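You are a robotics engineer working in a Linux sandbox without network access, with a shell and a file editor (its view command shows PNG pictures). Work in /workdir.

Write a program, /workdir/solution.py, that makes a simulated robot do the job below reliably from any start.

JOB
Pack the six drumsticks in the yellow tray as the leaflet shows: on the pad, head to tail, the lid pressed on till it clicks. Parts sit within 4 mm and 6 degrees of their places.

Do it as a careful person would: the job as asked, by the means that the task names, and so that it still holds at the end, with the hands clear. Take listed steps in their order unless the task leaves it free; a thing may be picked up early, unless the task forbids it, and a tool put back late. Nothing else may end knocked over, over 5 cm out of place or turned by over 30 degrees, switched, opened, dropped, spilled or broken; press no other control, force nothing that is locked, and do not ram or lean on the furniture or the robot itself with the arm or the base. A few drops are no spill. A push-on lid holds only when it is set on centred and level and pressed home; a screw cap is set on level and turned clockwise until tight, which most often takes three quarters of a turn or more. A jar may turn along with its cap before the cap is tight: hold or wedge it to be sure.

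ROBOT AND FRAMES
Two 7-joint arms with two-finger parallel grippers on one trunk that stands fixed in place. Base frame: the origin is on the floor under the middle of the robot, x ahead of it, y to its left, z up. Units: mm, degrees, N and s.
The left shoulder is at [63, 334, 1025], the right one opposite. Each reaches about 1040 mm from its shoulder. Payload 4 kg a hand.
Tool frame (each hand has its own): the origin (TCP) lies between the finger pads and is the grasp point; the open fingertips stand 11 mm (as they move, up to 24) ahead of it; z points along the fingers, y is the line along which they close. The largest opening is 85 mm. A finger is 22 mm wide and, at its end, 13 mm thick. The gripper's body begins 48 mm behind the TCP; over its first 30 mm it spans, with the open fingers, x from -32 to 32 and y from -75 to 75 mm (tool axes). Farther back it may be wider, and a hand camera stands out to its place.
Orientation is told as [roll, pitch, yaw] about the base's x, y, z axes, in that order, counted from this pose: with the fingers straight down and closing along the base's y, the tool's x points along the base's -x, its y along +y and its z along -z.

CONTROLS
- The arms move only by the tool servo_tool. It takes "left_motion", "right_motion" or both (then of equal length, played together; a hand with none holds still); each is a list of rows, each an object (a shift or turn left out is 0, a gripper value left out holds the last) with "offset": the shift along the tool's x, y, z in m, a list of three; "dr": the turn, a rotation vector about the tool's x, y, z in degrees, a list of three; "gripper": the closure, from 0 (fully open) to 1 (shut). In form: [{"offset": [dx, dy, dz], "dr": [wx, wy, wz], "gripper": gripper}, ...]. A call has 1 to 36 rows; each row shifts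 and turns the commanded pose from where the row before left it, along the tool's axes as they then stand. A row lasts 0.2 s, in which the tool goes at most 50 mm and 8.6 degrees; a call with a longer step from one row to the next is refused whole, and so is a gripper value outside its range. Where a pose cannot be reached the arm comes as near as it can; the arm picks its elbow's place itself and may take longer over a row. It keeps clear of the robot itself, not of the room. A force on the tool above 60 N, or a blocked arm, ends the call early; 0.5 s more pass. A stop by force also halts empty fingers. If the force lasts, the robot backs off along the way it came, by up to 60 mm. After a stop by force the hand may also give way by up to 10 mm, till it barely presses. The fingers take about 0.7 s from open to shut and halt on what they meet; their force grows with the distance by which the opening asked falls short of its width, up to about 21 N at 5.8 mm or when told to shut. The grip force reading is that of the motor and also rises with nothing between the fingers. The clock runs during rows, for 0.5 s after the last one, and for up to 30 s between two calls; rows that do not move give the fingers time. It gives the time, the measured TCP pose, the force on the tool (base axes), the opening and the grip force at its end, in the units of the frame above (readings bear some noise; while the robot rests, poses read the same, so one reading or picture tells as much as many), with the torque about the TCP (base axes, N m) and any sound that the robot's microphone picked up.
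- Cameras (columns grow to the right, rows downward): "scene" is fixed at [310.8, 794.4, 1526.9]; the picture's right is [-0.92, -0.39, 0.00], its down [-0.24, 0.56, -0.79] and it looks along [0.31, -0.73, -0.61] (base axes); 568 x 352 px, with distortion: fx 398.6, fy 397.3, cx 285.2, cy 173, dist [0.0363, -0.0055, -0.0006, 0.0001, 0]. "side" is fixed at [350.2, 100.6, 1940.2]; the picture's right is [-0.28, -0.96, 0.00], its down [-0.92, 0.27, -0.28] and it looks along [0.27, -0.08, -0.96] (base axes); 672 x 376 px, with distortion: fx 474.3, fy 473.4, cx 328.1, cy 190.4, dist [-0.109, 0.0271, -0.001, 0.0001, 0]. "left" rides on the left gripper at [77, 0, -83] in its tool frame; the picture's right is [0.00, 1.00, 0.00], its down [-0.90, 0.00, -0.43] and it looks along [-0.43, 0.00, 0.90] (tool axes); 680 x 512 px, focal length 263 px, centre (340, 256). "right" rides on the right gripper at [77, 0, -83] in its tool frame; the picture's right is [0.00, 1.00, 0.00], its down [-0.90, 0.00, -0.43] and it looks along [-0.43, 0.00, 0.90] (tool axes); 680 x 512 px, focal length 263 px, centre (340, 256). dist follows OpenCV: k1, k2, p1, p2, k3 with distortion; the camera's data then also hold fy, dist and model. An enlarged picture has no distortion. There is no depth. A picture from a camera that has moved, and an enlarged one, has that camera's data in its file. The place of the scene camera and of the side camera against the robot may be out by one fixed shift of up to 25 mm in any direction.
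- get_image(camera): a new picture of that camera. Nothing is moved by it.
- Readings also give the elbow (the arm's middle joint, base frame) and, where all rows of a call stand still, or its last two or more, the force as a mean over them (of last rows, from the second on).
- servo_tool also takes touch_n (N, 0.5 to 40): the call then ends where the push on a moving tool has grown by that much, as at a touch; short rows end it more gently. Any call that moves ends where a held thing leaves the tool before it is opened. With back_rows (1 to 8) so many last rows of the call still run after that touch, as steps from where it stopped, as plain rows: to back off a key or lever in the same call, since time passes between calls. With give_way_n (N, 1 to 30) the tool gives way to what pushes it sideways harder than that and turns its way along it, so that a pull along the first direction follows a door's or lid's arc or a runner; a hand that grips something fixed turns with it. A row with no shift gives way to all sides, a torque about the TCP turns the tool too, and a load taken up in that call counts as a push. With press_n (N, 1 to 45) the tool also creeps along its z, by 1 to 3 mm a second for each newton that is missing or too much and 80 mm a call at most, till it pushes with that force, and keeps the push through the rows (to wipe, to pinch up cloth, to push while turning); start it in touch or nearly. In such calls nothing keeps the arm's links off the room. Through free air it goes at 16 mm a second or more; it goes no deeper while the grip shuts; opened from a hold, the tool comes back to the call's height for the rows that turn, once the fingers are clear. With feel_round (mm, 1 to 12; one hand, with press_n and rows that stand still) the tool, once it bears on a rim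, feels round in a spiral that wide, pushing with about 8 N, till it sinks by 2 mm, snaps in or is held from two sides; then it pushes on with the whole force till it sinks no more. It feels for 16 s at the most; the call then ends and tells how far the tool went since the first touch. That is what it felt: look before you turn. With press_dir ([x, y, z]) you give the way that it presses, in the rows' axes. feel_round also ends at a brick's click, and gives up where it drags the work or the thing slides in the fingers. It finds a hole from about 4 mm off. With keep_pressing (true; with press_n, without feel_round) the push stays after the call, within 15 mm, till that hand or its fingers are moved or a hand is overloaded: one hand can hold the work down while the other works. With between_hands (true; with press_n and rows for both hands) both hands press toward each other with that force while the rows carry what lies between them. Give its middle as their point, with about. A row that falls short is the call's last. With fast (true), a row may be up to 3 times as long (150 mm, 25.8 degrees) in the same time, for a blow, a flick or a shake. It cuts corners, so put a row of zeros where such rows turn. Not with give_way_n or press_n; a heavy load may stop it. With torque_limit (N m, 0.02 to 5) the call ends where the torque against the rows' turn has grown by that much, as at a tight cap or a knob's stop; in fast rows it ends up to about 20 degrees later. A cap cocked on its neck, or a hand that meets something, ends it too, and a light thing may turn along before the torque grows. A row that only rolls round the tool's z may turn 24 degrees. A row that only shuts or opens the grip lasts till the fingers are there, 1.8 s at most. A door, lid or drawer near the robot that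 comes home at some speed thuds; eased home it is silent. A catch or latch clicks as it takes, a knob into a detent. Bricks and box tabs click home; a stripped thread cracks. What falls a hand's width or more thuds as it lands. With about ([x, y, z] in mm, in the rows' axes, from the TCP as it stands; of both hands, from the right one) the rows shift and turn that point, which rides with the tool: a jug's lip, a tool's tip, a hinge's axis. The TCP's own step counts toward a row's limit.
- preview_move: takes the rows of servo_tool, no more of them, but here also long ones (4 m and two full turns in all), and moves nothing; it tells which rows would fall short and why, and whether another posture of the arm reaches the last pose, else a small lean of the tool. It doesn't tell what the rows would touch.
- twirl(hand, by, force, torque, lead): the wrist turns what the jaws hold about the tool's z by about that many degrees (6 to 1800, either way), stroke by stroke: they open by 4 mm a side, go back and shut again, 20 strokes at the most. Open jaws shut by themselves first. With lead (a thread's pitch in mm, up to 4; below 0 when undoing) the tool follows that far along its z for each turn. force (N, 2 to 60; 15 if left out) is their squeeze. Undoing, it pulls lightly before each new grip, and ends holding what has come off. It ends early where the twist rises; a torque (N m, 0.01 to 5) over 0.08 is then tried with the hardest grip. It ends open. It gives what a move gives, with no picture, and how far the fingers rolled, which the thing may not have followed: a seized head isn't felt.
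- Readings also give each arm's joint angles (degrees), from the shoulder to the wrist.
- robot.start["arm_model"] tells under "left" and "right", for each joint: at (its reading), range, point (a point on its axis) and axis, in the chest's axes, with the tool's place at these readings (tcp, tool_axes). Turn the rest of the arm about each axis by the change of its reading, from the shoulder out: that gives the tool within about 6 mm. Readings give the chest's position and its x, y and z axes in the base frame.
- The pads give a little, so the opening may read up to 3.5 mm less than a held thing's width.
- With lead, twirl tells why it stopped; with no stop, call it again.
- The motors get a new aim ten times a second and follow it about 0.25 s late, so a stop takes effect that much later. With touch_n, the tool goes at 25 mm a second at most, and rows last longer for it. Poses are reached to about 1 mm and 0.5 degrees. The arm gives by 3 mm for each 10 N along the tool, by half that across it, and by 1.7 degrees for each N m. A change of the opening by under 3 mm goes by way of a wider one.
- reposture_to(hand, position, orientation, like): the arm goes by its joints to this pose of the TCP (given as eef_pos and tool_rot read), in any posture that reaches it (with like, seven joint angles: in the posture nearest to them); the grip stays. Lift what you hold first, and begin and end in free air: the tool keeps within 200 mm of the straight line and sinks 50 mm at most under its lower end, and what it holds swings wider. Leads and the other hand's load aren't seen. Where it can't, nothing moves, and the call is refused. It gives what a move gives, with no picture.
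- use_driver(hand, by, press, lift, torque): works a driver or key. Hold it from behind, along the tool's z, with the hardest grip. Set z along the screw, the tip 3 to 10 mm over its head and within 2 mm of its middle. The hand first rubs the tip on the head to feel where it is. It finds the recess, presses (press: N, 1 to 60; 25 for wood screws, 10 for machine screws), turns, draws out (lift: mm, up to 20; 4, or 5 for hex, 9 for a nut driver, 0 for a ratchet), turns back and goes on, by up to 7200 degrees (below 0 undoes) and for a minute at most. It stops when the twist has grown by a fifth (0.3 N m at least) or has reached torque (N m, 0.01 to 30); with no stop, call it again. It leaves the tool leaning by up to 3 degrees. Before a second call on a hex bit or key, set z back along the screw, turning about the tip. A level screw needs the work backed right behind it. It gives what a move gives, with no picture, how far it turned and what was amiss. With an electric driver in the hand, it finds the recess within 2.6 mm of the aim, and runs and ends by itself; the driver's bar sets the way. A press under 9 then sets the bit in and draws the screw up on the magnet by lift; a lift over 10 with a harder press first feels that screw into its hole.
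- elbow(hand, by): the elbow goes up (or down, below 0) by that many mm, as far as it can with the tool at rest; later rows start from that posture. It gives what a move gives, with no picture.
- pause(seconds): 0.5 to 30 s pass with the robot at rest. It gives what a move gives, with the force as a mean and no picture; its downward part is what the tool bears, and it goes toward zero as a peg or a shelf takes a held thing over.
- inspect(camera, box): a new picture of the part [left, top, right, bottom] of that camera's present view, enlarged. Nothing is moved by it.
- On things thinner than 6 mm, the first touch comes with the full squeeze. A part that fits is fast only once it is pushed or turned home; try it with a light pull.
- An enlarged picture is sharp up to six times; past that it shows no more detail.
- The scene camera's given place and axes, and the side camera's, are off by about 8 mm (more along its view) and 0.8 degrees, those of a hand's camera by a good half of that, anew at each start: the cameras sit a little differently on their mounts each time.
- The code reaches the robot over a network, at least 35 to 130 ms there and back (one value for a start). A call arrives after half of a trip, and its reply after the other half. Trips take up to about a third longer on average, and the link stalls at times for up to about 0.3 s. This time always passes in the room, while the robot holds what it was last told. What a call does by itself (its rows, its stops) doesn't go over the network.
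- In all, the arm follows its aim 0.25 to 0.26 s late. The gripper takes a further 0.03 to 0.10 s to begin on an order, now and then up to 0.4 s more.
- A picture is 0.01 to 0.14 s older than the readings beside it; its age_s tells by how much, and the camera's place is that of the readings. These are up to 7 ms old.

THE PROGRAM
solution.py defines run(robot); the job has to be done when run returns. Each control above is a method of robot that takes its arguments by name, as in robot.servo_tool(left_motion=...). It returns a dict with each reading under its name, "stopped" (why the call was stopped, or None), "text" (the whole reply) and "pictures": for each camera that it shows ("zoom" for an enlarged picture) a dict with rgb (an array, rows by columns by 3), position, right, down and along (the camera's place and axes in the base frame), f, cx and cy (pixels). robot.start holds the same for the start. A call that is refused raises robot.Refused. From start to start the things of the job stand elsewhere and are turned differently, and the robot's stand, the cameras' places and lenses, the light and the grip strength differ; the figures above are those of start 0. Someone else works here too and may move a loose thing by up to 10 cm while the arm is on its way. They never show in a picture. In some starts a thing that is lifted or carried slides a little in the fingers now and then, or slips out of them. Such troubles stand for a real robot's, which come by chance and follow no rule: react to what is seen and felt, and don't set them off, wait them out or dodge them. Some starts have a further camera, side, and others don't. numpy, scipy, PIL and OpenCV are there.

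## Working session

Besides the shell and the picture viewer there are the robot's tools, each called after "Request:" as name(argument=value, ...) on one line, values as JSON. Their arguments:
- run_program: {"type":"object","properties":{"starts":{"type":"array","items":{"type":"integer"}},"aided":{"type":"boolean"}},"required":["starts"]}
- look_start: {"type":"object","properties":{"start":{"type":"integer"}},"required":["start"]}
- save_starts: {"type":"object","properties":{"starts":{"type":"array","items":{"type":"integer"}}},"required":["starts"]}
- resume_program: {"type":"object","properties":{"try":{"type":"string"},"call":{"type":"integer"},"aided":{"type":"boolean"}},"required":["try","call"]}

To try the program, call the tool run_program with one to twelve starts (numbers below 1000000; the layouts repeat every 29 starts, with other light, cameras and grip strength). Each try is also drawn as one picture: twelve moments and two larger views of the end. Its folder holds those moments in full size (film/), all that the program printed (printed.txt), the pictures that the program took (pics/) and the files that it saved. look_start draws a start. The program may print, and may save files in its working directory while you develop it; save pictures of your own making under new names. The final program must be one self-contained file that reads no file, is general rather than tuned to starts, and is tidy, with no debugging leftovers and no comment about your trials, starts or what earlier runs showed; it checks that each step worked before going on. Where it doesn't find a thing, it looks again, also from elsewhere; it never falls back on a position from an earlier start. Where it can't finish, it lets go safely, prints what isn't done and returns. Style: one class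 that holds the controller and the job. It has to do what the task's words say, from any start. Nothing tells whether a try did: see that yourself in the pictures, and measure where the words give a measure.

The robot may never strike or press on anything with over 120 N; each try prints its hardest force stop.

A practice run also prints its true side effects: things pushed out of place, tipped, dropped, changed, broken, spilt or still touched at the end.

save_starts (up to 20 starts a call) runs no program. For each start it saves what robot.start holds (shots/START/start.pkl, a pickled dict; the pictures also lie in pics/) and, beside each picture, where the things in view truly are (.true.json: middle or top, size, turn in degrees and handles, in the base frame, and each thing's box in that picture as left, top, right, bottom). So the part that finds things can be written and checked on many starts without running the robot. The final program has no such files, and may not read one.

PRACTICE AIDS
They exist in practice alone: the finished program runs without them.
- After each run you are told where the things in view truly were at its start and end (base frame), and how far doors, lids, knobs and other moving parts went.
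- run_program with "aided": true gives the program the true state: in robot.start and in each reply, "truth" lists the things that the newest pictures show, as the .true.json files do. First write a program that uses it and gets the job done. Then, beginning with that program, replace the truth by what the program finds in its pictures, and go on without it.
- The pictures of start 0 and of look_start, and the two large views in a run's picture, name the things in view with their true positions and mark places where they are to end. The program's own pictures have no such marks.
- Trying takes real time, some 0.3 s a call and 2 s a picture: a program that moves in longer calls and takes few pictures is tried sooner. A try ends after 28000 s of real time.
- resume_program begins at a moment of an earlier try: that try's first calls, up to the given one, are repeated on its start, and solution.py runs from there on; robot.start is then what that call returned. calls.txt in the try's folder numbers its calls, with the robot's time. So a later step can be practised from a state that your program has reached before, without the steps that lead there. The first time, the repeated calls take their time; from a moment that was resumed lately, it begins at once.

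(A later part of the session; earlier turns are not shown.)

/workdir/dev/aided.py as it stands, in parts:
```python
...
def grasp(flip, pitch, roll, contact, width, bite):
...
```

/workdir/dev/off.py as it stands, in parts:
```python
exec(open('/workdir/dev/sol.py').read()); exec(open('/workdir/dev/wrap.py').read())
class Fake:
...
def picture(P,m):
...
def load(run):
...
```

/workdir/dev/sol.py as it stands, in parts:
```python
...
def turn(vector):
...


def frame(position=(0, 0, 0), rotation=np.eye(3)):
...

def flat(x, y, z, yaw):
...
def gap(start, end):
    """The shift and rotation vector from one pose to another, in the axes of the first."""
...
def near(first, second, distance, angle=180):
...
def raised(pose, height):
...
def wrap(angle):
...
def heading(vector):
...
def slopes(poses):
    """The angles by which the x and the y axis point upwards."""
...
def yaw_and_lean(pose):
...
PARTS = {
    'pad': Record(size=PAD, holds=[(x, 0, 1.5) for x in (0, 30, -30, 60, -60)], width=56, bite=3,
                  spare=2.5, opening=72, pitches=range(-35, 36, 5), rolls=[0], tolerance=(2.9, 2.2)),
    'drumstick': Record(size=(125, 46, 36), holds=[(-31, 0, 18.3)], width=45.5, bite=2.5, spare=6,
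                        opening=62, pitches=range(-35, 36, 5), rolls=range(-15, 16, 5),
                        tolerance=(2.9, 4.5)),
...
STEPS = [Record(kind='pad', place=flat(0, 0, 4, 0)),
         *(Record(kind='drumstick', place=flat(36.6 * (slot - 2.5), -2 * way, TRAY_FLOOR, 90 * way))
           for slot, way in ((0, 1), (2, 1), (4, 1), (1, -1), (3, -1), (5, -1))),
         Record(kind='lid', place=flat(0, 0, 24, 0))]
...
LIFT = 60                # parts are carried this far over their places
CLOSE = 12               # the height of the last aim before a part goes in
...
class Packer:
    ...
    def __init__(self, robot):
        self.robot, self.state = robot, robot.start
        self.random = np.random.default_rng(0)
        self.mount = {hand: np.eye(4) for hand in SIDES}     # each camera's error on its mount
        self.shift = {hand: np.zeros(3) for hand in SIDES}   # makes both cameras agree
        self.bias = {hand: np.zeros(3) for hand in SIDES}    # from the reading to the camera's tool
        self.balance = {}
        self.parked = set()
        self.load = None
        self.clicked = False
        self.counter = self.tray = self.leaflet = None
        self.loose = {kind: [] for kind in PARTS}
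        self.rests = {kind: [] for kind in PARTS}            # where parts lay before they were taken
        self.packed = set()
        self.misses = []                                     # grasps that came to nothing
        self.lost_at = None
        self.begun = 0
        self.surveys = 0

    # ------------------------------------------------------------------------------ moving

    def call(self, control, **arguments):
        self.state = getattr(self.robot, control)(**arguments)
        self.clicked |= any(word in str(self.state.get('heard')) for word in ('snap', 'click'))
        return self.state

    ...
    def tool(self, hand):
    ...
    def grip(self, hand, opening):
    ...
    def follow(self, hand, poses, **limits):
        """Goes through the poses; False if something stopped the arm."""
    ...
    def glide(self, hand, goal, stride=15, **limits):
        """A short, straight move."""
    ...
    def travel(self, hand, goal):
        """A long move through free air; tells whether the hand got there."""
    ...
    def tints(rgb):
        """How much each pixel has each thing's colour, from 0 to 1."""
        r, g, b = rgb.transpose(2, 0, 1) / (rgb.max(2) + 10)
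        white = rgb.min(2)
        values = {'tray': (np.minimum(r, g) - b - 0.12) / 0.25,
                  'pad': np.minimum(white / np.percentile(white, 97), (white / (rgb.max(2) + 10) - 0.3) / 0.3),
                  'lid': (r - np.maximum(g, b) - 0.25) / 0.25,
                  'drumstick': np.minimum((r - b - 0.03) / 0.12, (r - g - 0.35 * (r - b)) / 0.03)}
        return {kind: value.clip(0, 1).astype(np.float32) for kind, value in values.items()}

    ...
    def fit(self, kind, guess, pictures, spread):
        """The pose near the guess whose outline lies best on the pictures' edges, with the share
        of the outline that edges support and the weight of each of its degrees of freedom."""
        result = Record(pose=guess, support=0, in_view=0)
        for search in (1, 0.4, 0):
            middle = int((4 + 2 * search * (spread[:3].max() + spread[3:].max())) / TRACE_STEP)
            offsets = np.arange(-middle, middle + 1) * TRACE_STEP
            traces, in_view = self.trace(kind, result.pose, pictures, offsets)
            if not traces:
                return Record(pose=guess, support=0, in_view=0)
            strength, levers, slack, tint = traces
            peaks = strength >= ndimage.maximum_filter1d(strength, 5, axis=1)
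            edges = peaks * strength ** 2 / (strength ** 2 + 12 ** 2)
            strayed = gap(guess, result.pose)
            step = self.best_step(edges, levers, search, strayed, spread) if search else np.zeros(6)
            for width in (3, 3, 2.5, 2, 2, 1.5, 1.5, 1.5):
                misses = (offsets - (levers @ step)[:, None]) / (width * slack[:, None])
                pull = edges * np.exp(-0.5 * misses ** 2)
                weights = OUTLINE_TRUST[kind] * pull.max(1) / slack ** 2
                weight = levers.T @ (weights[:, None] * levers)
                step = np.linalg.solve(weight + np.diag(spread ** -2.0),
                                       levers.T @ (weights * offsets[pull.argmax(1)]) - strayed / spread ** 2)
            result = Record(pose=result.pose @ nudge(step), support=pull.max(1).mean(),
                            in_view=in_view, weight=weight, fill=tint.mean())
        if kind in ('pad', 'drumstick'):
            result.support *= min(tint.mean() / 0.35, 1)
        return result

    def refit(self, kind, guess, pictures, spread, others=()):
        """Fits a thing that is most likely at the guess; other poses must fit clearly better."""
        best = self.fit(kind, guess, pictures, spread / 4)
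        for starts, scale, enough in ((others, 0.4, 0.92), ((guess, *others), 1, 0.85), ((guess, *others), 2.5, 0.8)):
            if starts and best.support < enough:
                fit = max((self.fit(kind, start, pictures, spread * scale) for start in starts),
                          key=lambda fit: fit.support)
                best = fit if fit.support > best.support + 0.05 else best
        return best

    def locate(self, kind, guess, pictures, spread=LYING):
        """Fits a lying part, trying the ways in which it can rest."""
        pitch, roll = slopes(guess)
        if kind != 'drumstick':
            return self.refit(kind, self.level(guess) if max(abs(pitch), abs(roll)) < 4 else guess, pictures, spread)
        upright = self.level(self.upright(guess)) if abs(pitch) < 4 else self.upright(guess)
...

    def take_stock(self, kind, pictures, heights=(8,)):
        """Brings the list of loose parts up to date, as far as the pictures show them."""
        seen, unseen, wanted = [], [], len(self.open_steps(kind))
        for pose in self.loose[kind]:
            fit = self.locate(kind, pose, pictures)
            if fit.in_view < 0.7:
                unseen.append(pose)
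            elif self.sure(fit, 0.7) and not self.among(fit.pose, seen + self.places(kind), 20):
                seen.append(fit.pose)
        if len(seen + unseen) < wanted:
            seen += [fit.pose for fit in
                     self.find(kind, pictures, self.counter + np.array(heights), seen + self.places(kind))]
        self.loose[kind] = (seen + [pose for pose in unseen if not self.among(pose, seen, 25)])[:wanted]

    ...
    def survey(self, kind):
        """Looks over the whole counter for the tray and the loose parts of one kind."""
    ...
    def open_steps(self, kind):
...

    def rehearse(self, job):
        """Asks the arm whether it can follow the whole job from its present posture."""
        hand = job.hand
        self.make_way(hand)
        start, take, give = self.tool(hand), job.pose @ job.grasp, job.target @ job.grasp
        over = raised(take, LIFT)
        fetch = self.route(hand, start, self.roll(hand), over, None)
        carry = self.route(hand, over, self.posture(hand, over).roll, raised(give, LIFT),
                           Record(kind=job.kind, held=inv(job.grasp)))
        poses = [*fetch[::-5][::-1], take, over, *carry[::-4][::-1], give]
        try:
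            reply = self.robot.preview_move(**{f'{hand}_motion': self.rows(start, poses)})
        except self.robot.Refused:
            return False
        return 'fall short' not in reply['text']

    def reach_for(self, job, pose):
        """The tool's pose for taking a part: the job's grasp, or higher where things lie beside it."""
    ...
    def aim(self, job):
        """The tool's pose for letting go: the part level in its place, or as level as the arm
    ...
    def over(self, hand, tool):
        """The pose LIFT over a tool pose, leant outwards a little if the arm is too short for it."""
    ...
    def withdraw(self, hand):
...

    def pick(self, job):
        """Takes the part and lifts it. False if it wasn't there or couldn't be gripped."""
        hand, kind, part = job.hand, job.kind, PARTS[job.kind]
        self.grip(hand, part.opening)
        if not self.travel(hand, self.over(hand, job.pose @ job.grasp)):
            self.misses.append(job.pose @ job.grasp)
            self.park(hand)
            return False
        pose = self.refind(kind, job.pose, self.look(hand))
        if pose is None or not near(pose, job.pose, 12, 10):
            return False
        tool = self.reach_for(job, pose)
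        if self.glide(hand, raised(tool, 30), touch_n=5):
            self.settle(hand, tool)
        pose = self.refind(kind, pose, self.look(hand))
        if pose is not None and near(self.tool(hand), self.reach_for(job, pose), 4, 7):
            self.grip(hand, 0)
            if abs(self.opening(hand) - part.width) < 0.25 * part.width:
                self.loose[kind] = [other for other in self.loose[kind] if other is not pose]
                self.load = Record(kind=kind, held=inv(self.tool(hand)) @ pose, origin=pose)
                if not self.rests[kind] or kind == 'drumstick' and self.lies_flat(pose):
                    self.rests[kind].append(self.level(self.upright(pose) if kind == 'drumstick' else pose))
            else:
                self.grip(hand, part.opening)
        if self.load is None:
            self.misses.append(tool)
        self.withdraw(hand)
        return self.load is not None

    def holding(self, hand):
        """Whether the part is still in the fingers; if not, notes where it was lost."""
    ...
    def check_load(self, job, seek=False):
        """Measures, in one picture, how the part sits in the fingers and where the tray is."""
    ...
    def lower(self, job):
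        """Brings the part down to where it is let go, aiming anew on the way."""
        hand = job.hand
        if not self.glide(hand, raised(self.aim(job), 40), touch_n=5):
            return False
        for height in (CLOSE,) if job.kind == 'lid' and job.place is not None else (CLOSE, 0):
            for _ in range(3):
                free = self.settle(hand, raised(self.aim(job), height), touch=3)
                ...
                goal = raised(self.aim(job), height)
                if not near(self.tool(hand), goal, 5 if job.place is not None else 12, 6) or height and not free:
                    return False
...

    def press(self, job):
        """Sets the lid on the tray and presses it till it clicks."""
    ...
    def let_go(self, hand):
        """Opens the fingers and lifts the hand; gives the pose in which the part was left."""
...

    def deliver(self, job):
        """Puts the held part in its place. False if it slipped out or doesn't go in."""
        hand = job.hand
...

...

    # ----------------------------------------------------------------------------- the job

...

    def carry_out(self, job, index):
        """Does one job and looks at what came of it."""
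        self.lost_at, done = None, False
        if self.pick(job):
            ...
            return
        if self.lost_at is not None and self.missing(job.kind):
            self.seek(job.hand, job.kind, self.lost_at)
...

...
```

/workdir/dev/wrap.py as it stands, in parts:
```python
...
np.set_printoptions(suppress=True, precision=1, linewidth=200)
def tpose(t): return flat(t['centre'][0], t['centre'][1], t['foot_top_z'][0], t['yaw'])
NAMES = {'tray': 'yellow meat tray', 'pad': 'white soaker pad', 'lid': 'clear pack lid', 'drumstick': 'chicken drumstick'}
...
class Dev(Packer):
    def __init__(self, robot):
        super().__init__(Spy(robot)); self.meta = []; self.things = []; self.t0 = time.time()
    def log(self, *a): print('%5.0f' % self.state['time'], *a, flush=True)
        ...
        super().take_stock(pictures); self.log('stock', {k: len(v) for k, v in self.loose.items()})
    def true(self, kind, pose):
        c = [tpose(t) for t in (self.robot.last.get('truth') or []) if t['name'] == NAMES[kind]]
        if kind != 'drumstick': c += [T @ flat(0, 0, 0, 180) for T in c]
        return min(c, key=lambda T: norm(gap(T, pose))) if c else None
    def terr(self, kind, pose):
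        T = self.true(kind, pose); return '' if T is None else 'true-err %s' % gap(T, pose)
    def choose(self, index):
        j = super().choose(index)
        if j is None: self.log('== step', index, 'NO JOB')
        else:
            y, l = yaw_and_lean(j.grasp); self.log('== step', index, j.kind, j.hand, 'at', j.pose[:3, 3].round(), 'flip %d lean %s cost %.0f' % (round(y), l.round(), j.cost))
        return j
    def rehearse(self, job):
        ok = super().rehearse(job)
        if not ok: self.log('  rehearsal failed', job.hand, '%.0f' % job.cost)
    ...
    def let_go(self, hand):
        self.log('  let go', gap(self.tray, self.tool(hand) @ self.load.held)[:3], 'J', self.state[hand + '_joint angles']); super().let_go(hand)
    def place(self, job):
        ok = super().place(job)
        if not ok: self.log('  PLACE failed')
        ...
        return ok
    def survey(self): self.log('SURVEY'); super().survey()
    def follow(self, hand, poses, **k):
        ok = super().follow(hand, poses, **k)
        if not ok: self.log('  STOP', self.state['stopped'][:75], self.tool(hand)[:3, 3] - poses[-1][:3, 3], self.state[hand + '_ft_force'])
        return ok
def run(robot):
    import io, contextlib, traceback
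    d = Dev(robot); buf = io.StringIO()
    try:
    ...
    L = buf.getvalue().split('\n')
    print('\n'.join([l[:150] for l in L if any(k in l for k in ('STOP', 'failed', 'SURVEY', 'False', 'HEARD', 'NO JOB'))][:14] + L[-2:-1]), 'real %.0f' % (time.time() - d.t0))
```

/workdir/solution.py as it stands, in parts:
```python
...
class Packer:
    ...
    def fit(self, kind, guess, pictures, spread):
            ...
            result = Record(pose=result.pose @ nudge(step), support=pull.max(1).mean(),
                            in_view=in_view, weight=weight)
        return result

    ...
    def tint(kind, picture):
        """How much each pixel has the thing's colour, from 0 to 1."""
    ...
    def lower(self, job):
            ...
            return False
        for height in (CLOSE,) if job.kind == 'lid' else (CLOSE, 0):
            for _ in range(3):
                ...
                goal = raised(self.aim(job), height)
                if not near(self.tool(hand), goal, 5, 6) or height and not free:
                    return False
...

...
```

```bash
cd /workdir && ls runs/012_start2 runs/012_start2/film | head -40; ls runs/012_start2/pics | tail -3; du -sh runs/012_start2; python - <<'E'
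s=open('dev/sol.py').read()
s=s.replace("(white / (rgb.max(2) + 10) - 0.3) / 0.3)","(white / (rgb.max(2) + 10) - 0.45) / 0.2)")
s=s.replace(", weight=weight, fill=tint.mean())",", weight=weight)")
open('dev/sol.py','w').write(s)
w=open('dev/wrap.py').read()
def between(a,b,new):
    global w
    i=w.index(a); j=w.index(b,i); w=w[:i]+new+w[j:]
w=w.replace("def tpose(t): return flat(t['centre'][0], t['centre'][1], t['foot_top_z'][0], t['yaw'])",
"""INJECT = 0
def tpose(t):
    if t['tilt'] == 31 and 'drum' in t['name']: return frame(t['centre'], turn((0, 0, t['yaw'])) @ turn((31, 0, 0))) @ frame((0, 0, -18))
    return flat(t['centre'][0], t['centre'][1], t['centre'][2] - t['size'][2] / 2, t['yaw'])""")
between("    def take_stock(","    def true(","""    def take_stock(self, kind, pictures, **k):
        super().take_stock(kind, pictures, **k)
        self.log('  stock #%d' % pictures[0].n, kind, len(self.loose[kind]), 'of', len(self.open_steps(kind)), *[p[:3, 3].round() for p in self.loose[kind]])
""")
between("    def true(","    def rehearse(","""    def true(self, kind, pose):
        c = [(tpose(t), t['tilt']) for t in (self.robot.last.get('truth') or []) if t['name'] == NAMES[kind]]
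        if kind != 'drumstick': c += [(T @ flat(0, 0, 0, 180), t) for T, t in c]
        if not c: return None
        T, self.tilt = min(c, key=lambda T: norm(gap(T[0], pose))); return T
    def terr(self, kind, pose):
        T = self.true(kind, pose); return '' if T is None else 'true-err %s tilt %d' % (gap(T, pose), self.tilt)
    def choose(self, index):
        j = super().choose(index)
        if j is None: self.log('== step', index, 'NO JOB')
        else:
            y, l = yaw_and_lean(j.grasp); self.log('== step', index, j.kind, j.hand, 'at', j.pose[:3, 3].round(), 'slopes', slopes(j.pose).round(), 'flip %d lean %s cost %.0f' % (round(y), l.round(), j.cost), 'ASIDE %s' % j.target[:3, 3].round() if j.place is None else '')
        return j
""")
between("    def refit(","    def pick(","""    def refit(self, kind, guess, pictures, spread, others=()):
        f = super().refit(kind, guess, pictures, spread, others); fr = __import__('sys')._getframe(1); c = fr.f_code.co_name
        if c == 'locate': c = fr.f_back.f_code.co_name
        if c == 'review': self.seen.append('(%.2f %s)' % (f.support, ' '.join('%.1f' % v for v in gap(guess, f.pose)[[0, 1, 2, 3, 5]])))
        elif c != 'take_stock' and (c != 'find' or f.support > 0.6): self.log('    #%d %s %s sup %.2f view %.2f moved %s %s' % (pictures[-1].n, c, kind, f.support, f.in_view, gap(guess, f.pose), self.terr(kind, f.pose)))
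        return f
    def review(self, hand):
        self.seen = []; ok = super().review(hand); self.log('  review #%d' % (len(self.meta) - 1), sorted(self.packed), *self.seen[-max(self.begun - 1, 1):])
        T = self.true('tray', self.tray)
        if T is not None:
            self.final = ['(%s%s)' % (' '.join('%.1f' % v for v in gap(T @ s.place, self.true(s.kind, T @ s.place))[[0, 1, 2, 5]]), ' TILT %d' % self.tilt if self.tilt > 2 else '') for s in STEPS[:min(self.begun, 7)] if self.true(s.kind, T @ s.place) is not None]
            self.log('  truly', *self.final)
        return ok
    def seek(self, hand, kind, point): self.log('SEEK', kind, point.round()); super().seek(hand, kind, point)
""")
w=w.replace("self.state[hand + '_joint angles']); super().let_go(hand)","self.state[hand + '_joint angles']); return super().let_go(hand)")
w=w.replace("""    def place(self, job):
        ok = super().place(job)""","""    def deliver(self, job):
        ok = super().deliver(job)""")
w=w.replace("def survey(self): self.log('SURVEY'); super().survey()","def survey(self, kind): self.log('SURVEY'); super().survey(kind)")
w=w.replace("""    def follow(self, hand, poses, **k):
""","""    def follow(self, hand, poses, **k):
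        if self.load and not k and self.injected < 5 and __import__('sys')._getframe(1).f_code.co_name == 'travel' and self.dice.random() < INJECT:
            self.injected += 1; n = min(max(2, int(len(poses) * self.dice.random() ** 0.5) + 2), len(poses), 36)
            rows = self.rows(self.tool(hand), poses)[:n]; rows[max(n - 2, 0)]['gripper'] = 0.15
            self.call('servo_tool', **{hand + '_motion': rows}); self.log('  INJECTED slip', self.load.kind, n, 'of', len(poses), self.tool(hand)[:3, 3].round())
            self.grip(hand, 0); self.state['stopped'] = 'injected'; return False
""")
w=w.replace("self.meta = []; self.things = []; self.t0 = time.time()","self.meta = []; self.t0 = time.time(); self.injected = 0; self.final = []; self.dice = np.random.default_rng(int(robot.start['pictures']['left']['rgb'].sum()))")
between("    print('\\n'.join([l[:150]"," 'real %.0f'","""    n = lambda k: sum(k in l for l in L)
    print(' '.join('%s %d' % (k, n(k)) for k in ('== step', 'left the tool', 'INJECTED', 'ASIDE', 'SEEK', 'SURVEY', 'pick False', 'failed') if n(k)), '|', L[-2][:80],""")
open('dev/wrap.py','w').write(w)
E
sed -i 's/ .real %.0f. % (time.time() - d.t0))/ "real %.0f" % (time.time() - d.t0))/' dev/wrap.py; tail -12 dev/wrap.py; cat dev/sol.py dev/wrap.py > solution.py; python -c "import solution"
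```

```text
runs/012_start2:
calls.txt
film
film.png
log.txt
meta.pkl
pics
printed.txt
solution.py

runs/012_start2/film:
00_0s.png
01_26s.png
02_69s.png
03_112s.png
04_145s.png
05_182s.png
06_234s.png
07_295s.png
08_375s.png
09_467s.png
10_558s.png
11_686s.png
430_left.png
434_left.json
434_left.png
109M	runs/012_start2
        if not ok: self.log('  STOP', self.state['stopped'][:75], self.tool(hand)[:3, 3] - poses[-1][:3, 3], self.state[hand + '_ft_force'])
        return ok
def run(robot):
    import io, contextlib, traceback
    d = Dev(robot); buf = io.StringIO()
    try:
        with contextlib.redirect_stdout(buf): d.run()
    except Exception: buf.write(traceback.format_exc())
    d.dump(); open('log.txt', 'w').write(buf.getvalue())
    L = buf.getvalue().split('\n')
    n = lambda k: sum(k in l for l in L)
    print(' '.join('%s %d' % (k, n(k)) for k in ('== step', 'left the tool', 'INJECTED', 'ASIDE', 'SEEK', 'SURVEY', 'pick False', 'failed') if n(k)), '|', L[-2][:80], "real %.0f" % (time.time() - d.t0))
```

```bash
cd /workdir/dev && cat > t13.py <<'E'
exec(open('off.py').read())
P,meta=load('012_start9'); P.tray=meta[18]['tray']; P.rehearse=lambda j:True
pics=[picture(P,m) for m in meta[:6]]
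def show(j):
    y,l=yaw_and_lean(j.grasp); print(' job',j.kind,j.hand,j.pose[:3,3],slopes(j.pose),round(y),l,j.grasp[:3,3],'%.0f'%j.cost,j.place is None,j.target[:3,3])
for k in PARTS:
    t=time.time(); P.take_stock(k,pics); print(k,'%.1f s'%(time.time()-t),*[np.r_[p[:3,3],slopes(p)] for p in P.loose[k]])
t=time.time(); show(P.choose(0)); P.rests['pad']=P.loose['pad']; P.loose['pad']=[]
P.take_stock('pad',[picture(P,meta[20]),picture(P,meta[21])],heights=(4,18,32)); print('%.1f s'%(time.time()-t),*[np.r_[p[:3,3],slopes(p),heading(p[:,0])] for p in P.loose['pad']])
show(P.choose(0)); P.packed={0}; P.loose['pad']=[]
for i in range(1,7):
    t=time.time(); j=P.choose(i); show(j); P.loose['drumstick']=[p for p in P.loose['drumstick'] if p is not j.pose]
    if j.place is None:
        P.loose['drumstick'].append(j.target); j=P.choose(i); show(j); P.loose['drumstick']=[p for p in P.loose['drumstick'] if p is not j.pose]
    tool=P.reach_for(j,j.pose); P.load=Record(kind=j.kind,held=inv(tool)@j.pose); P.state={j.hand+'_gripper_width':45.5}
    print('   lift',(tool-j.pose@j.grasp)[2,3].round(1),'drop',gap(j.target,P.aim(j)@P.load.held),'%.1f s'%(time.time()-t)); P.packed.add(i)
show(P.choose(7))
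E
python t13.py
```

```text
pad 3.6 s [557.  326.2 857.7   0.4  -0.6]
drumstick 20.9 s [ 708.7 -383.   843.8   -0.5    0.1] [ 707.7 -295.8  843.9   -0.4    0.1] [ 671.4 -456.4  843.8   -2.8   30.6] [ 555.8 -306.5  844.2    0.9    0.1] [ 575.6 -205.6  844.1    0.2    0.1] [ 709.5 -207.4  844.1    1.2    0. ]
lid 6.4 s [693.4 326.4 843.7  -0.3   1.8]
 job pad left [557.  326.2 857.7] [ 0.4 -0.6] 0 [ 0. -0.] [ 0.   0.  18.8] 1 False [630.9  15.8 843.8]
3.4 s [607.2 110.8 864.   -4.  -10.3  40.5]
 job pad left [607.2 110.8 864. ] [ -4.  -10.3] 0 [ 0. -5.] [ 0.2  0.  18.8] 22 False [630.9  15.8 843.8]
 job drumstick right [ 707.7 -295.8  843.9] [-0.4  0.1] 180 [ 0. -0.] [-31.    0.   38.1] 66 False [544.9 -15.5 846.8]
   lift 0.0 drop [ 0.   0.   7.9  0.   0.  -0. ] 0.3 s
 job drumstick right [ 708.7 -383.   843.8] [-0.5  0.1] 180 [ 0. -0.] [-31.    0.   38.1] 62 False [614.2   8.  846.8]
   lift 0.0 drop [ 0.   0.   0.5 -0.  -0.  -0. ] 0.2 s
 job drumstick right [ 555.8 -306.5  844.2] [0.9 0.1] 0 [-5. -0.] [-31.    1.7  38. ] 58 False [683.5  31.6 846.8]
   lift 0.0 drop [-0.  -0.   0.5 -0.   0.  -0. ] 0.2 s
 job drumstick right [ 709.5 -207.4  844.1] [1.2 0. ] 0 [ 0. 10.] [-31.    0.   38.4] 46 False [578.2   0.  846.8]
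   lift 0.0 drop [ 0.   0.   6.1  0.  -0.  -0. ] 0.1 s
 job drumstick right [ 575.6 -205.6  844.1] [0.2 0.1] 180 [ 5. -0.] [-31.   -1.7  38. ] 68 False [647.5  23.6 846.8]
   lift 0.0 drop [ 0.   0.   9.2  0.   0.  -0. ] 0.1 s
 job drumstick right [ 671.4 -456.4  843.8] [-2.8 30.6] 180 [-15.  -0.] [-31.    5.1  37.4] 56 True [ 670.5 -464.1  841.6]
 job drumstick right [ 670.5 -464.1  841.6] [0. 0.] 180 [10. 15.] [-30.9  -3.5  38.4] 55 False [716.9  47.1 846.8]
   lift 0.0 drop [-0.   0.  10.8 -0.  -0.   0. ] 0.1 s
 job lid left [693.4 326.4 843.7] [-0.3  1.8] 0 [-2. -0.] [ 0.   0.6 59.2] 2 False [630.9  15.8 863.8]
```

```bash
cd /workdir/dev && python - <<'E'
s=open('sol.py').read()
def rep(a,b):
    global s
    assert s.count(a)==1,a
    s=s.replace(a,b)
def between(a,b,new):
    global s
    i=s.index(a); j=s.index(b,i); s=s[:i]+new+s[j:]
rep("if job.kind == 'lid' and job.place is not None else (CLOSE, 0)","if job.kind == 'lid' else (CLOSE, 0)")
rep("goal, 5 if job.place is not None else 12, 6)","goal, 5, 6)")
between("    def deliver(self","    # ----------------------------------------------------------------------------- the job",'''    def deliver(self, job):
        """Puts the held part in its place in the tray. False if it slipped out or doesn't go in."""
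        hand = job.hand
        for _ in range(3):
            if not self.holding(hand):
                break
            self.travel(hand, self.over(hand, self.aim(job)))
            if self.check_load(job, seek=True) and near(self.tool(hand), raised(self.aim(job), LIFT), 15, 15):
                if self.lower(job) and (job.kind != 'lid' or self.press(job)):
                    self.let_go(hand)
                    return True
                self.withdraw(hand)
        return False

    def set_down(self, job):
        """Sets what the hand still holds down at the job's target, going by touch."""
        hand = job.hand
        if self.holding(hand):
            self.travel(hand, self.over(hand, self.aim(job)))
        self.check_load(job)
        if self.holding(hand):
            tool = self.aim(job)
            if self.glide(hand, raised(tool, CLOSE), touch_n=4):
                self.glide(hand, raised(tool, -8), stride=2, touch_n=2.5)
        if self.holding(hand):
            self.loose[job.kind].append(self.let_go(hand))

''')
between("        self.lost_at, done = None, False","        if self.lost_at is not None and",'''        self.lost_at = None
        if self.pick(job):
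            if job.place is not None:
                self.begun = max(self.begun, index + 1)
                if self.deliver(job) and job.kind == 'lid':
                    self.packed.add(index)
                    return
                job.target, job.place = job.pose, None
            self.set_down(job)
''')
rep("self.load = Record(kind=kind, held=inv(self.tool(hand)) @ pose, origin=pose)","self.load = Record(kind=kind, held=inv(self.tool(hand)) @ pose)\n                job.pose = pose")
open('sol.py','w').write(s)
E
cd ..; cat dev/sol.py dev/wrap.py > solution.py; python -c "import solution"
```

```text
(no output)
```

Request:
run_program(starts=[0,2,9,16,23,1,3,5], aided=true)

```text
start 0: the program ran to its end; ended at 762 s after 518 calls; force stops 0; side effects: none; picture: runs/014_start0/film.png
truly, at the start (base frame, mm): yellow meat tray middle [617.0, 26.0, 855.0], turned -38.0 degrees; white soaker pad middle [554.0, 358.0, 859.0], turned -88.0 degrees; chicken drumstick middle [576.0, -207.0, 862.0], turned 7.0 degrees; chicken drumstick middle [574.0, -295.0, 862.0], turned -12.0 degrees; chicken drumstick middle [578.0, -382.0, 862.0], turned 176.0 degrees; chicken drumstick middle [710.0, -209.0, 862.0], turned -174.0 degrees; chicken drumstick middle [708.0, -297.0, 862.0], turned 9.0 degrees; chicken drumstick middle [709.0, -384.0, 862.0], turned -6.0 degrees; clear pack lid middle [689.0, 363.0, 867.0], turned -88.0 degrees; steel chicken tray middle [642.0, -295.0, 846.0], turned -90.0 degrees
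truly, at the end (base frame, mm): yellow meat tray middle [616.0, 27.0, 855.0], turned -38.0 degrees; white soaker pad middle [617.0, 27.0, 845.0], turned -38.0 degrees; chicken drumstick middle [656.0, -10.0, 865.0], turned 52.0 degrees; chicken drumstick middle [541.0, 81.0, 865.0], turned 52.0 degrees; chicken drumstick middle [629.0, 15.0, 865.0], turned -129.0 degrees; chicken drumstick middle [688.0, -29.0, 865.0], turned -129.0 degrees; chicken drumstick middle [574.0, 62.0, 865.0], turned -128.0 degrees; chicken drumstick middle [599.0, 36.0, 865.0], turned 51.0 degrees; clear pack lid middle [615.0, 27.0, 887.0], turned 142.0 degrees; blue parts tray middle [639.0, 361.0, 849.0], turned -88.0 degrees; steel chicken tray middle [642.0, -295.0, 846.0], turned -90.0 degrees
== step 15 pick False 1 failed 25 | Six drumsticks are packed on the pad and the lid has clicked. real 1526

start 2: the program ran to its end; ended at 537 s after 344 calls; force stops 0; side effects: none; picture: runs/014_start2/film.png
truly, at the start (base frame, mm): yellow meat tray middle [718.0, 96.0, 855.0], turned 85.0 degrees; white soaker pad middle [607.0, 375.0, 859.0], turned -90.0 degrees; chicken drumstick middle [626.0, -157.0, 862.0], turned 7.0 degrees; chicken drumstick middle [624.0, -245.0, 862.0], turned -12.0 degrees; chicken drumstick middle [628.0, -332.0, 862.0], turned 176.0 degrees; chicken drumstick middle [760.0, -159.0, 862.0], turned -174.0 degrees; chicken drumstick middle [758.0, -247.0, 862.0], turned 9.0 degrees; chicken drumstick middle [759.0, -423.0, 858.0], turned 15.0 degrees; clear pack lid middle [742.0, 375.0, 867.0], turned -90.0 degrees; steel chicken tray middle [692.0, -245.0, 846.0], turned -90.0 degrees
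truly, at the end (base frame, mm): yellow meat tray middle [717.0, 95.0, 855.0], turned 85.0 degrees; white soaker pad middle [718.0, 95.0, 845.0], turned -95.0 degrees; chicken drumstick middle [722.0, 186.0, 865.0], turned -5.0 degrees; chicken drumstick middle [716.0, 77.0, 865.0], turned 175.0 degrees; chicken drumstick middle [711.0, 4.0, 865.0], turned 175.0 degrees; chicken drumstick middle [723.0, 150.0, 865.0], turned 176.0 degrees; chicken drumstick middle [710.0, 40.0, 865.0], turned -5.0 degrees; chicken drumstick middle [717.0, 114.0, 865.0], turned -5.0 degrees; clear pack lid middle [717.0, 95.0, 887.0], turned -95.0 degrees; blue parts tray middle [692.0, 375.0, 849.0], turned -90.0 degrees; steel chicken tray middle [692.0, -245.0, 846.0], turned -90.0 degrees
truly, parts that move: bucket handle turns from 93 (shut) to -93 (open) degrees: 93 at the start, 93 to 93 on the way, 93 at the end
== step 10 pick False 1 failed 6 | Six drumsticks are packed on the pad and the lid has clicked. real 1118

start 9: the program ran to its end; ended at 502 s after 327 calls; force stops 0; side effects: none; picture: runs/014_start9/film.png
truly, at the start (base frame, mm): yellow meat tray middle [631.0, 15.0, 855.0], turned 19.0 degrees; white soaker pad middle [557.0, 325.0, 859.0], turned -90.0 degrees; chicken drumstick middle [576.0, -207.0, 862.0], turned 7.0 degrees; chicken drumstick middle [556.0, -308.0, 862.0], turned 32.0 degrees; chicken drumstick middle [671.0, -468.0, 858.0], turned -7.0 degrees; chicken drumstick middle [710.0, -209.0, 862.0], turned -174.0 degrees; chicken drumstick middle [708.0, -297.0, 862.0], turned 9.0 degrees; chicken drumstick middle [709.0, -384.0, 862.0], turned -6.0 degrees; clear pack lid middle [692.0, 325.0, 867.0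], turned -90.0 degrees; steel chicken tray middle [642.0, -295.0, 846.0], turned -90.0 degrees
truly, at the end (base frame, mm): yellow meat tray middle [631.0, 14.0, 855.0], turned 19.0 degrees; white soaker pad middle [631.0, 14.0, 845.0], turned -161.0 degrees; chicken drumstick middle [647.0, 22.0, 865.0], turned -71.0 degrees; chicken drumstick middle [682.0, 31.0, 865.0], turned 109.0 degrees; chicken drumstick middle [714.0, 47.0, 865.0], turned -69.0 degrees; chicken drumstick middle [578.0, -3.0, 865.0], turned -71.0 degrees; chicken drumstick middle [546.0, -19.0, 865.0], turned 109.0 degrees; chicken drumstick middle [614.0, 6.0, 865.0], turned 109.0 degrees; clear pack lid middle [631.0, 14.0, 887.0], turned 19.0 degrees; blue parts tray middle [642.0, 325.0, 849.0], turned -90.0 degrees; steel chicken tray middle [642.0, -295.0, 846.0], turned -90.0 degrees
truly, parts that move: bucket handle turns from 93 (shut) to -93 (open) degrees: 93 at the start, 93 to 93 on the way, 93 at the end
== step 11 ASIDE 1 pick False 1 | Six drumsticks are packed on the pad and the lid has clicked. real 1100

start 16: the program ran to its end; ended at 558 s after 387 calls; force stops 0; side effects: none; picture: runs/014_start16/film.png
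truly, at the start (base frame, mm): yellow meat tray middle [641.0, 58.0, 855.0], turned -74.0 degrees; white soaker pad middle [607.0, 375.0, 859.0], turned -90.0 degrees; chicken drumstick middle [626.0, -157.0, 862.0], turned 7.0 degrees; chicken drumstick middle [624.0, -245.0, 862.0], turned -12.0 degrees; chicken drumstick middle [760.0, -415.0, 858.0], turned -2.0 degrees; chicken drumstick middle [760.0, -159.0, 862.0], turned -174.0 degrees; chicken drumstick middle [758.0, -247.0, 862.0], turned 9.0 degrees; chicken drumstick middle [759.0, -334.0, 862.0], turned -6.0 degrees; clear pack lid middle [742.0, 375.0, 867.0], turned -90.0 degrees; blue parts tray middle [692.0, 375.0, 849.0], turned -90.0 degrees; steel chicken tray middle [692.0, -245.0, 846.0], turned -90.0 degrees
truly, at the end (base frame, mm): yellow meat tray middle [641.0, 55.0, 855.0], turned -74.0 degrees; white soaker pad middle [640.0, 57.0, 845.0], turned -74.0 degrees; chicken drumstick middle [648.0, 38.0, 865.0], turned -163.0 degrees; chicken drumstick middle [668.0, -35.0, 865.0], turned -164.0 degrees; chicken drumstick middle [614.0, 141.0, 865.0], turned 18.0 degrees; chicken drumstick middle [626.0, 109.0, 865.0], turned -165.0 degrees; chicken drumstick middle [634.0, 70.0, 865.0], turned 17.0 degrees; chicken drumstick middle [653.0, 0.0, 865.0], turned 15.0 degrees; clear pack lid middle [641.0, 55.0, 887.0], turned 106.0 degrees; blue parts tray middle [692.0, 375.0, 849.0], turned -90.0 degrees; steel chicken tray middle [692.0, -245.0, 846.0], turned -90.0 degrees
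== step 13 ASIDE 1 | Six drumsticks are packed on the pad and the lid has clicked. real 1164

start 23: the program ran to its end; ended at 467 s after 287 calls; force stops 0; side effects: none; picture: runs/014_start23/film.png
truly, at the start (base frame, mm): yellow meat tray middle [627.0, 216.0, 855.0], turned -12.0 degrees; white soaker pad middle [561.0, 499.0, 859.0], turned -91.0 degrees; chicken drumstick middle [674.0, 35.0, 858.0], turned -32.0 degrees; chicken drumstick middle [574.0, -145.0, 862.0], turned -12.0 degrees; chicken drumstick middle [578.0, -232.0, 862.0], turned 176.0 degrees; chicken drumstick middle [710.0, -59.0, 862.0], turned -174.0 degrees; chicken drumstick middle [708.0, -147.0, 862.0], turned 9.0 degrees; chicken drumstick middle [709.0, -234.0, 862.0], turned -6.0 degrees; clear pack lid middle [696.0, 496.0, 867.0], turned -91.0 degrees; steel chicken tray middle [642.0, -145.0, 846.0], turned -90.0 degrees
truly, at the end (base frame, mm): yellow meat tray middle [627.0, 215.0, 855.0], turned -12.0 degrees; white soaker pad middle [627.0, 216.0, 845.0], turned -12.0 degrees; chicken drumstick middle [645.0, 214.0, 865.0], turned -101.0 degrees; chicken drumstick middle [715.0, 200.0, 865.0], turned -101.0 degrees; chicken drumstick middle [680.0, 201.0, 865.0], turned 78.0 degrees; chicken drumstick middle [573.0, 229.0, 865.0], turned -102.0 degrees; chicken drumstick middle [537.0, 231.0, 865.0], turned 78.0 degrees; chicken drumstick middle [609.0, 217.0, 865.0], turned 78.0 degrees; clear pack lid middle [627.0, 215.0, 887.0], turned 168.0 degrees; blue parts tray middle [646.0, 497.0, 849.0], turned -91.0 degrees; steel chicken tray middle [642.0, -145.0, 846.0], turned -90.0 degrees
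== step 9 SEEK 1 pick False 1 failed 2 | Six drumsticks are packed on the pad and the lid has clicked. real 959

start 1: the program ran to its end; ended at 532 s after 344 calls; force stops 0; side effects: none; picture: runs/014_start1/film.png
truly, at the start (base frame, mm): yellow meat tray middle [630.0, 102.0, 855.0], turned 119.0 degrees; white soaker pad middle [557.0, 425.0, 859.0], turned -90.0 degrees; chicken drumstick middle [592.0, -414.0, 858.0], turned -33.0 degrees; chicken drumstick middle [574.0, -195.0, 862.0], turned -12.0 degrees; chicken drumstick middle [578.0, -282.0, 862.0], turned 176.0 degrees; chicken drumstick middle [710.0, -109.0, 862.0], turned -174.0 degrees; chicken drumstick middle [708.0, -197.0, 862.0], turned 9.0 degrees; chicken drumstick middle [709.0, -284.0, 862.0], turned -6.0 degrees; clear pack lid middle [692.0, 425.0, 867.0], turned -90.0 degrees; blue parts tray middle [642.0, 425.0, 849.0], turned -90.0 degrees
truly, at the end (base frame, mm): yellow meat tray middle [661.0, 108.0, 855.0], turned 117.0 degrees; white soaker pad middle [661.0, 108.0, 845.0], turned -64.0 degrees; chicken drumstick middle [618.0, 190.0, 865.0], turned 27.0 degrees; chicken drumstick middle [637.0, 157.0, 865.0], turned -154.0 degrees; chicken drumstick middle [704.0, 28.0, 865.0], turned -153.0 degrees; chicken drumstick middle [671.0, 93.0, 865.0], turned -153.0 degrees; chicken drumstick middle [683.0, 58.0, 865.0], turned 27.0 degrees; chicken drumstick middle [651.0, 122.0, 865.0], turned 27.0 degrees; clear pack lid middle [661.0, 108.0, 887.0], turned 117.0 degrees; blue parts tray middle [642.0, 425.0, 849.0], turned -90.0 degrees; steel chicken tray middle [642.0, -195.0, 846.0], turned -90.0 degrees
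== step 13 left the tool 2 ASIDE 1 SEEK 2 pick False 4 failed 4 | Six drumsticks are packed on the pad and the lid has clicked. real 1099

start 3: the program ran to its end; ended at 580 s after 347 calls; force stops 0; side effects: none; picture: runs/014_start3/film.png
truly, at the start (base frame, mm): yellow meat tray middle [631.0, 29.0, 855.0], turned 134.0 degrees; white soaker pad middle [557.0, 325.0, 859.0], turned -90.0 degrees; chicken drumstick middle [561.0, -279.0, 862.0], turned 135.0 degrees; chicken drumstick middle [543.0, -504.0, 858.0], turned -170.0 degrees; chicken drumstick middle [578.0, -382.0, 862.0], turned 176.0 degrees; chicken drumstick middle [710.0, -209.0, 862.0], turned -174.0 degrees; chicken drumstick middle [708.0, -297.0, 862.0], turned 9.0 degrees; chicken drumstick middle [709.0, -384.0, 862.0], turned -6.0 degrees; clear pack lid middle [692.0, 325.0, 867.0], turned -90.0 degrees; steel chicken tray middle [642.0, -295.0, 846.0], turned -90.0 degrees; blue parts tray middle [642.0, 325.0, 849.0], turned -90.0 degrees
truly, at the end (base frame, mm): yellow meat tray middle [630.0, 29.0, 855.0], turned 134.0 degrees; white soaker pad middle [630.0, 28.0, 845.0], turned -46.0 degrees; chicken drumstick middle [615.0, 41.0, 865.0], turned 44.0 degrees; chicken drumstick middle [643.0, 15.0, 865.0], turned -135.0 degrees; chicken drumstick middle [565.0, 93.0, 865.0], turned 44.0 degrees; chicken drumstick middle [696.0, -35.0, 865.0], turned -135.0 degrees; chicken drumstick middle [594.0, 69.0, 865.0], turned -135.0 degrees; chicken drumstick middle [667.0, -12.0, 865.0], turned 44.0 degrees; clear pack lid middle [630.0, 29.0, 887.0], turned 134.0 degrees; blue parts tray middle [642.0, 325.0, 849.0], turned -90.0 degrees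; steel chicken tray middle [642.0, -295.0, 846.0], turned -90.0 degrees
== step 12 ASIDE 1 SEEK 3 SURVEY 2 pick False 1 | Six drumsticks are packed on the pad and the lid has clicked. real 1237

start 5: the program ran to its end; ended at 417 s after 272 calls; force stops 0; side effects: none; picture: runs/014_start5/film.png
truly, at the start (base frame, mm): yellow meat tray middle [576.0, 8.0, 855.0], turned 99.0 degrees; white soaker pad middle [557.0, 325.0, 859.0], turned -90.0 degrees; chicken drumstick middle [576.0, -207.0, 862.0], turned 7.0 degrees; chicken drumstick middle [574.0, -295.0, 862.0], turned -12.0 degrees; chicken drumstick middle [578.0, -382.0, 862.0], turned 176.0 degrees; chicken drumstick middle [710.0, -209.0, 862.0], turned -174.0 degrees; chicken drumstick middle [708.0, -297.0, 862.0], turned 9.0 degrees; chicken drumstick middle [709.0, -384.0, 862.0], turned -6.0 degrees; clear pack lid middle [692.0, 325.0, 867.0], turned -90.0 degrees; steel chicken tray middle [642.0, -295.0, 846.0], turned -90.0 degrees
truly, at the end (base frame, mm): yellow meat tray middle [577.0, 7.0, 855.0], turned 99.0 degrees; white soaker pad middle [577.0, 7.0, 845.0], turned -81.0 degrees; chicken drumstick middle [559.0, 95.0, 865.0], turned 10.0 degrees; chicken drumstick middle [572.0, 23.0, 865.0], turned 10.0 degrees; chicken drumstick middle [579.0, -11.0, 865.0], turned -170.0 degrees; chicken drumstick middle [592.0, -83.0, 865.0], turned -171.0 degrees; chicken drumstick middle [570.0, 61.0, 865.0], turned -171.0 degrees; chicken drumstick middle [583.0, -45.0, 865.0], turned 8.0 degrees; clear pack lid middle [577.0, 7.0, 887.0], turned 99.0 degrees; blue parts tray middle [642.0, 325.0, 849.0], turned -90.0 degrees; steel chicken tray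 middle [642.0, -295.0, 846.0], turned -90.0 degrees
== step 8 failed 1 | Six drumsticks are packed on the pad and the lid has clicked. real 904
```

```bash
cd /workdir; for r in runs/014_*; do echo $r $(grep truly $r/log.txt | tail -1); done
```

```text
runs/014_start0 717 truly (-0.8 -0.6 -0.5 -0.0) (1.8 -0.3 0.0 -1.0) (2.7 -1.3 0.0 -1.0) (0.9 -0.5 0.0 0.0) (-1.9 -0.2 0.0 -0.0) (-1.4 0.6 0.0 -1.0) (-1.6 0.8 0.0 -0.0)
runs/014_start1 491 truly (0.0 0.0 -0.5 0.0) (0.0 -0.7 0.0 0.0) (0.8 -0.8 0.0 0.0) (1.1 0.3 0.0 0.0) (-0.6 1.3 0.0 -0.0) (-1.4 -0.8 0.0 -0.0) (0.0 1.5 0.0 -0.0)
runs/014_start16 516 truly (2.2 0.4 -0.5 0.0) (1.8 2.2 0.0 0.0) (-0.0 -0.0 0.0 1.0) (1.5 -1.1 0.0 -1.0) (-1.3 -0.3 0.0 -1.0) (-1.3 -0.7 0.0 1.0) (-1.2 -1.1 0.0 2.0)
runs/014_start2 499 truly (0.1 -1.0 -0.5 -0.0) (0.0 -0.3 0.0 0.0) (0.4 -0.4 0.0 0.0) (-0.2 -0.5 0.0 1.0) (-0.2 -0.5 0.0 -0.0) (0.3 0.6 0.0 -0.0) (-1.0 0.6 0.0 -0.0)
runs/014_start23 424 truly (0.2 -1.0 -0.5 -0.0) (-1.6 -2.3 0.0 1.0) (0.2 -0.3 0.0 1.0) (0.5 -0.6 0.0 0.0) (-1.7 -0.1 0.0 -0.0) (-0.8 -0.5 0.0 -0.0) (-2.0 -0.3 0.0 -0.0)
runs/014_start3 538 truly (-0.7 0.7 -0.5 -0.0) (-1.0 0.4 0.0 1.0) (1.7 0.1 0.0 1.0) (0.8 0.4 0.0 1.0) (0.1 -0.3 0.0 -0.0) (-0.5 0.8 0.0 -0.0) (-1.0 0.4 0.0 -0.0)
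runs/014_start5 372 truly (-0.2 -1.0 -0.5 -0.0) (1.3 -0.3 0.0 0.0) (2.8 -0.2 0.0 1.0) (-0.5 0.6 0.0 0.0) (-0.2 2.6 0.0 -1.0) (-0.4 -1.7 0.0 1.0) (-0.9 -0.9 0.0 1.0)
runs/014_start9 461 truly (0.0 -0.0 -0.5 -0.0) (-0.6 -0.7 0.0 0.0) (0.9 0.1 0.0 0.0) (0.5 1.5 0.0 0.0) (-0.1 -0.4 0.0 -0.0) (-0.4 -0.6 0.0 -0.0) (-1.2 -2.6 0.0 1.0)
```

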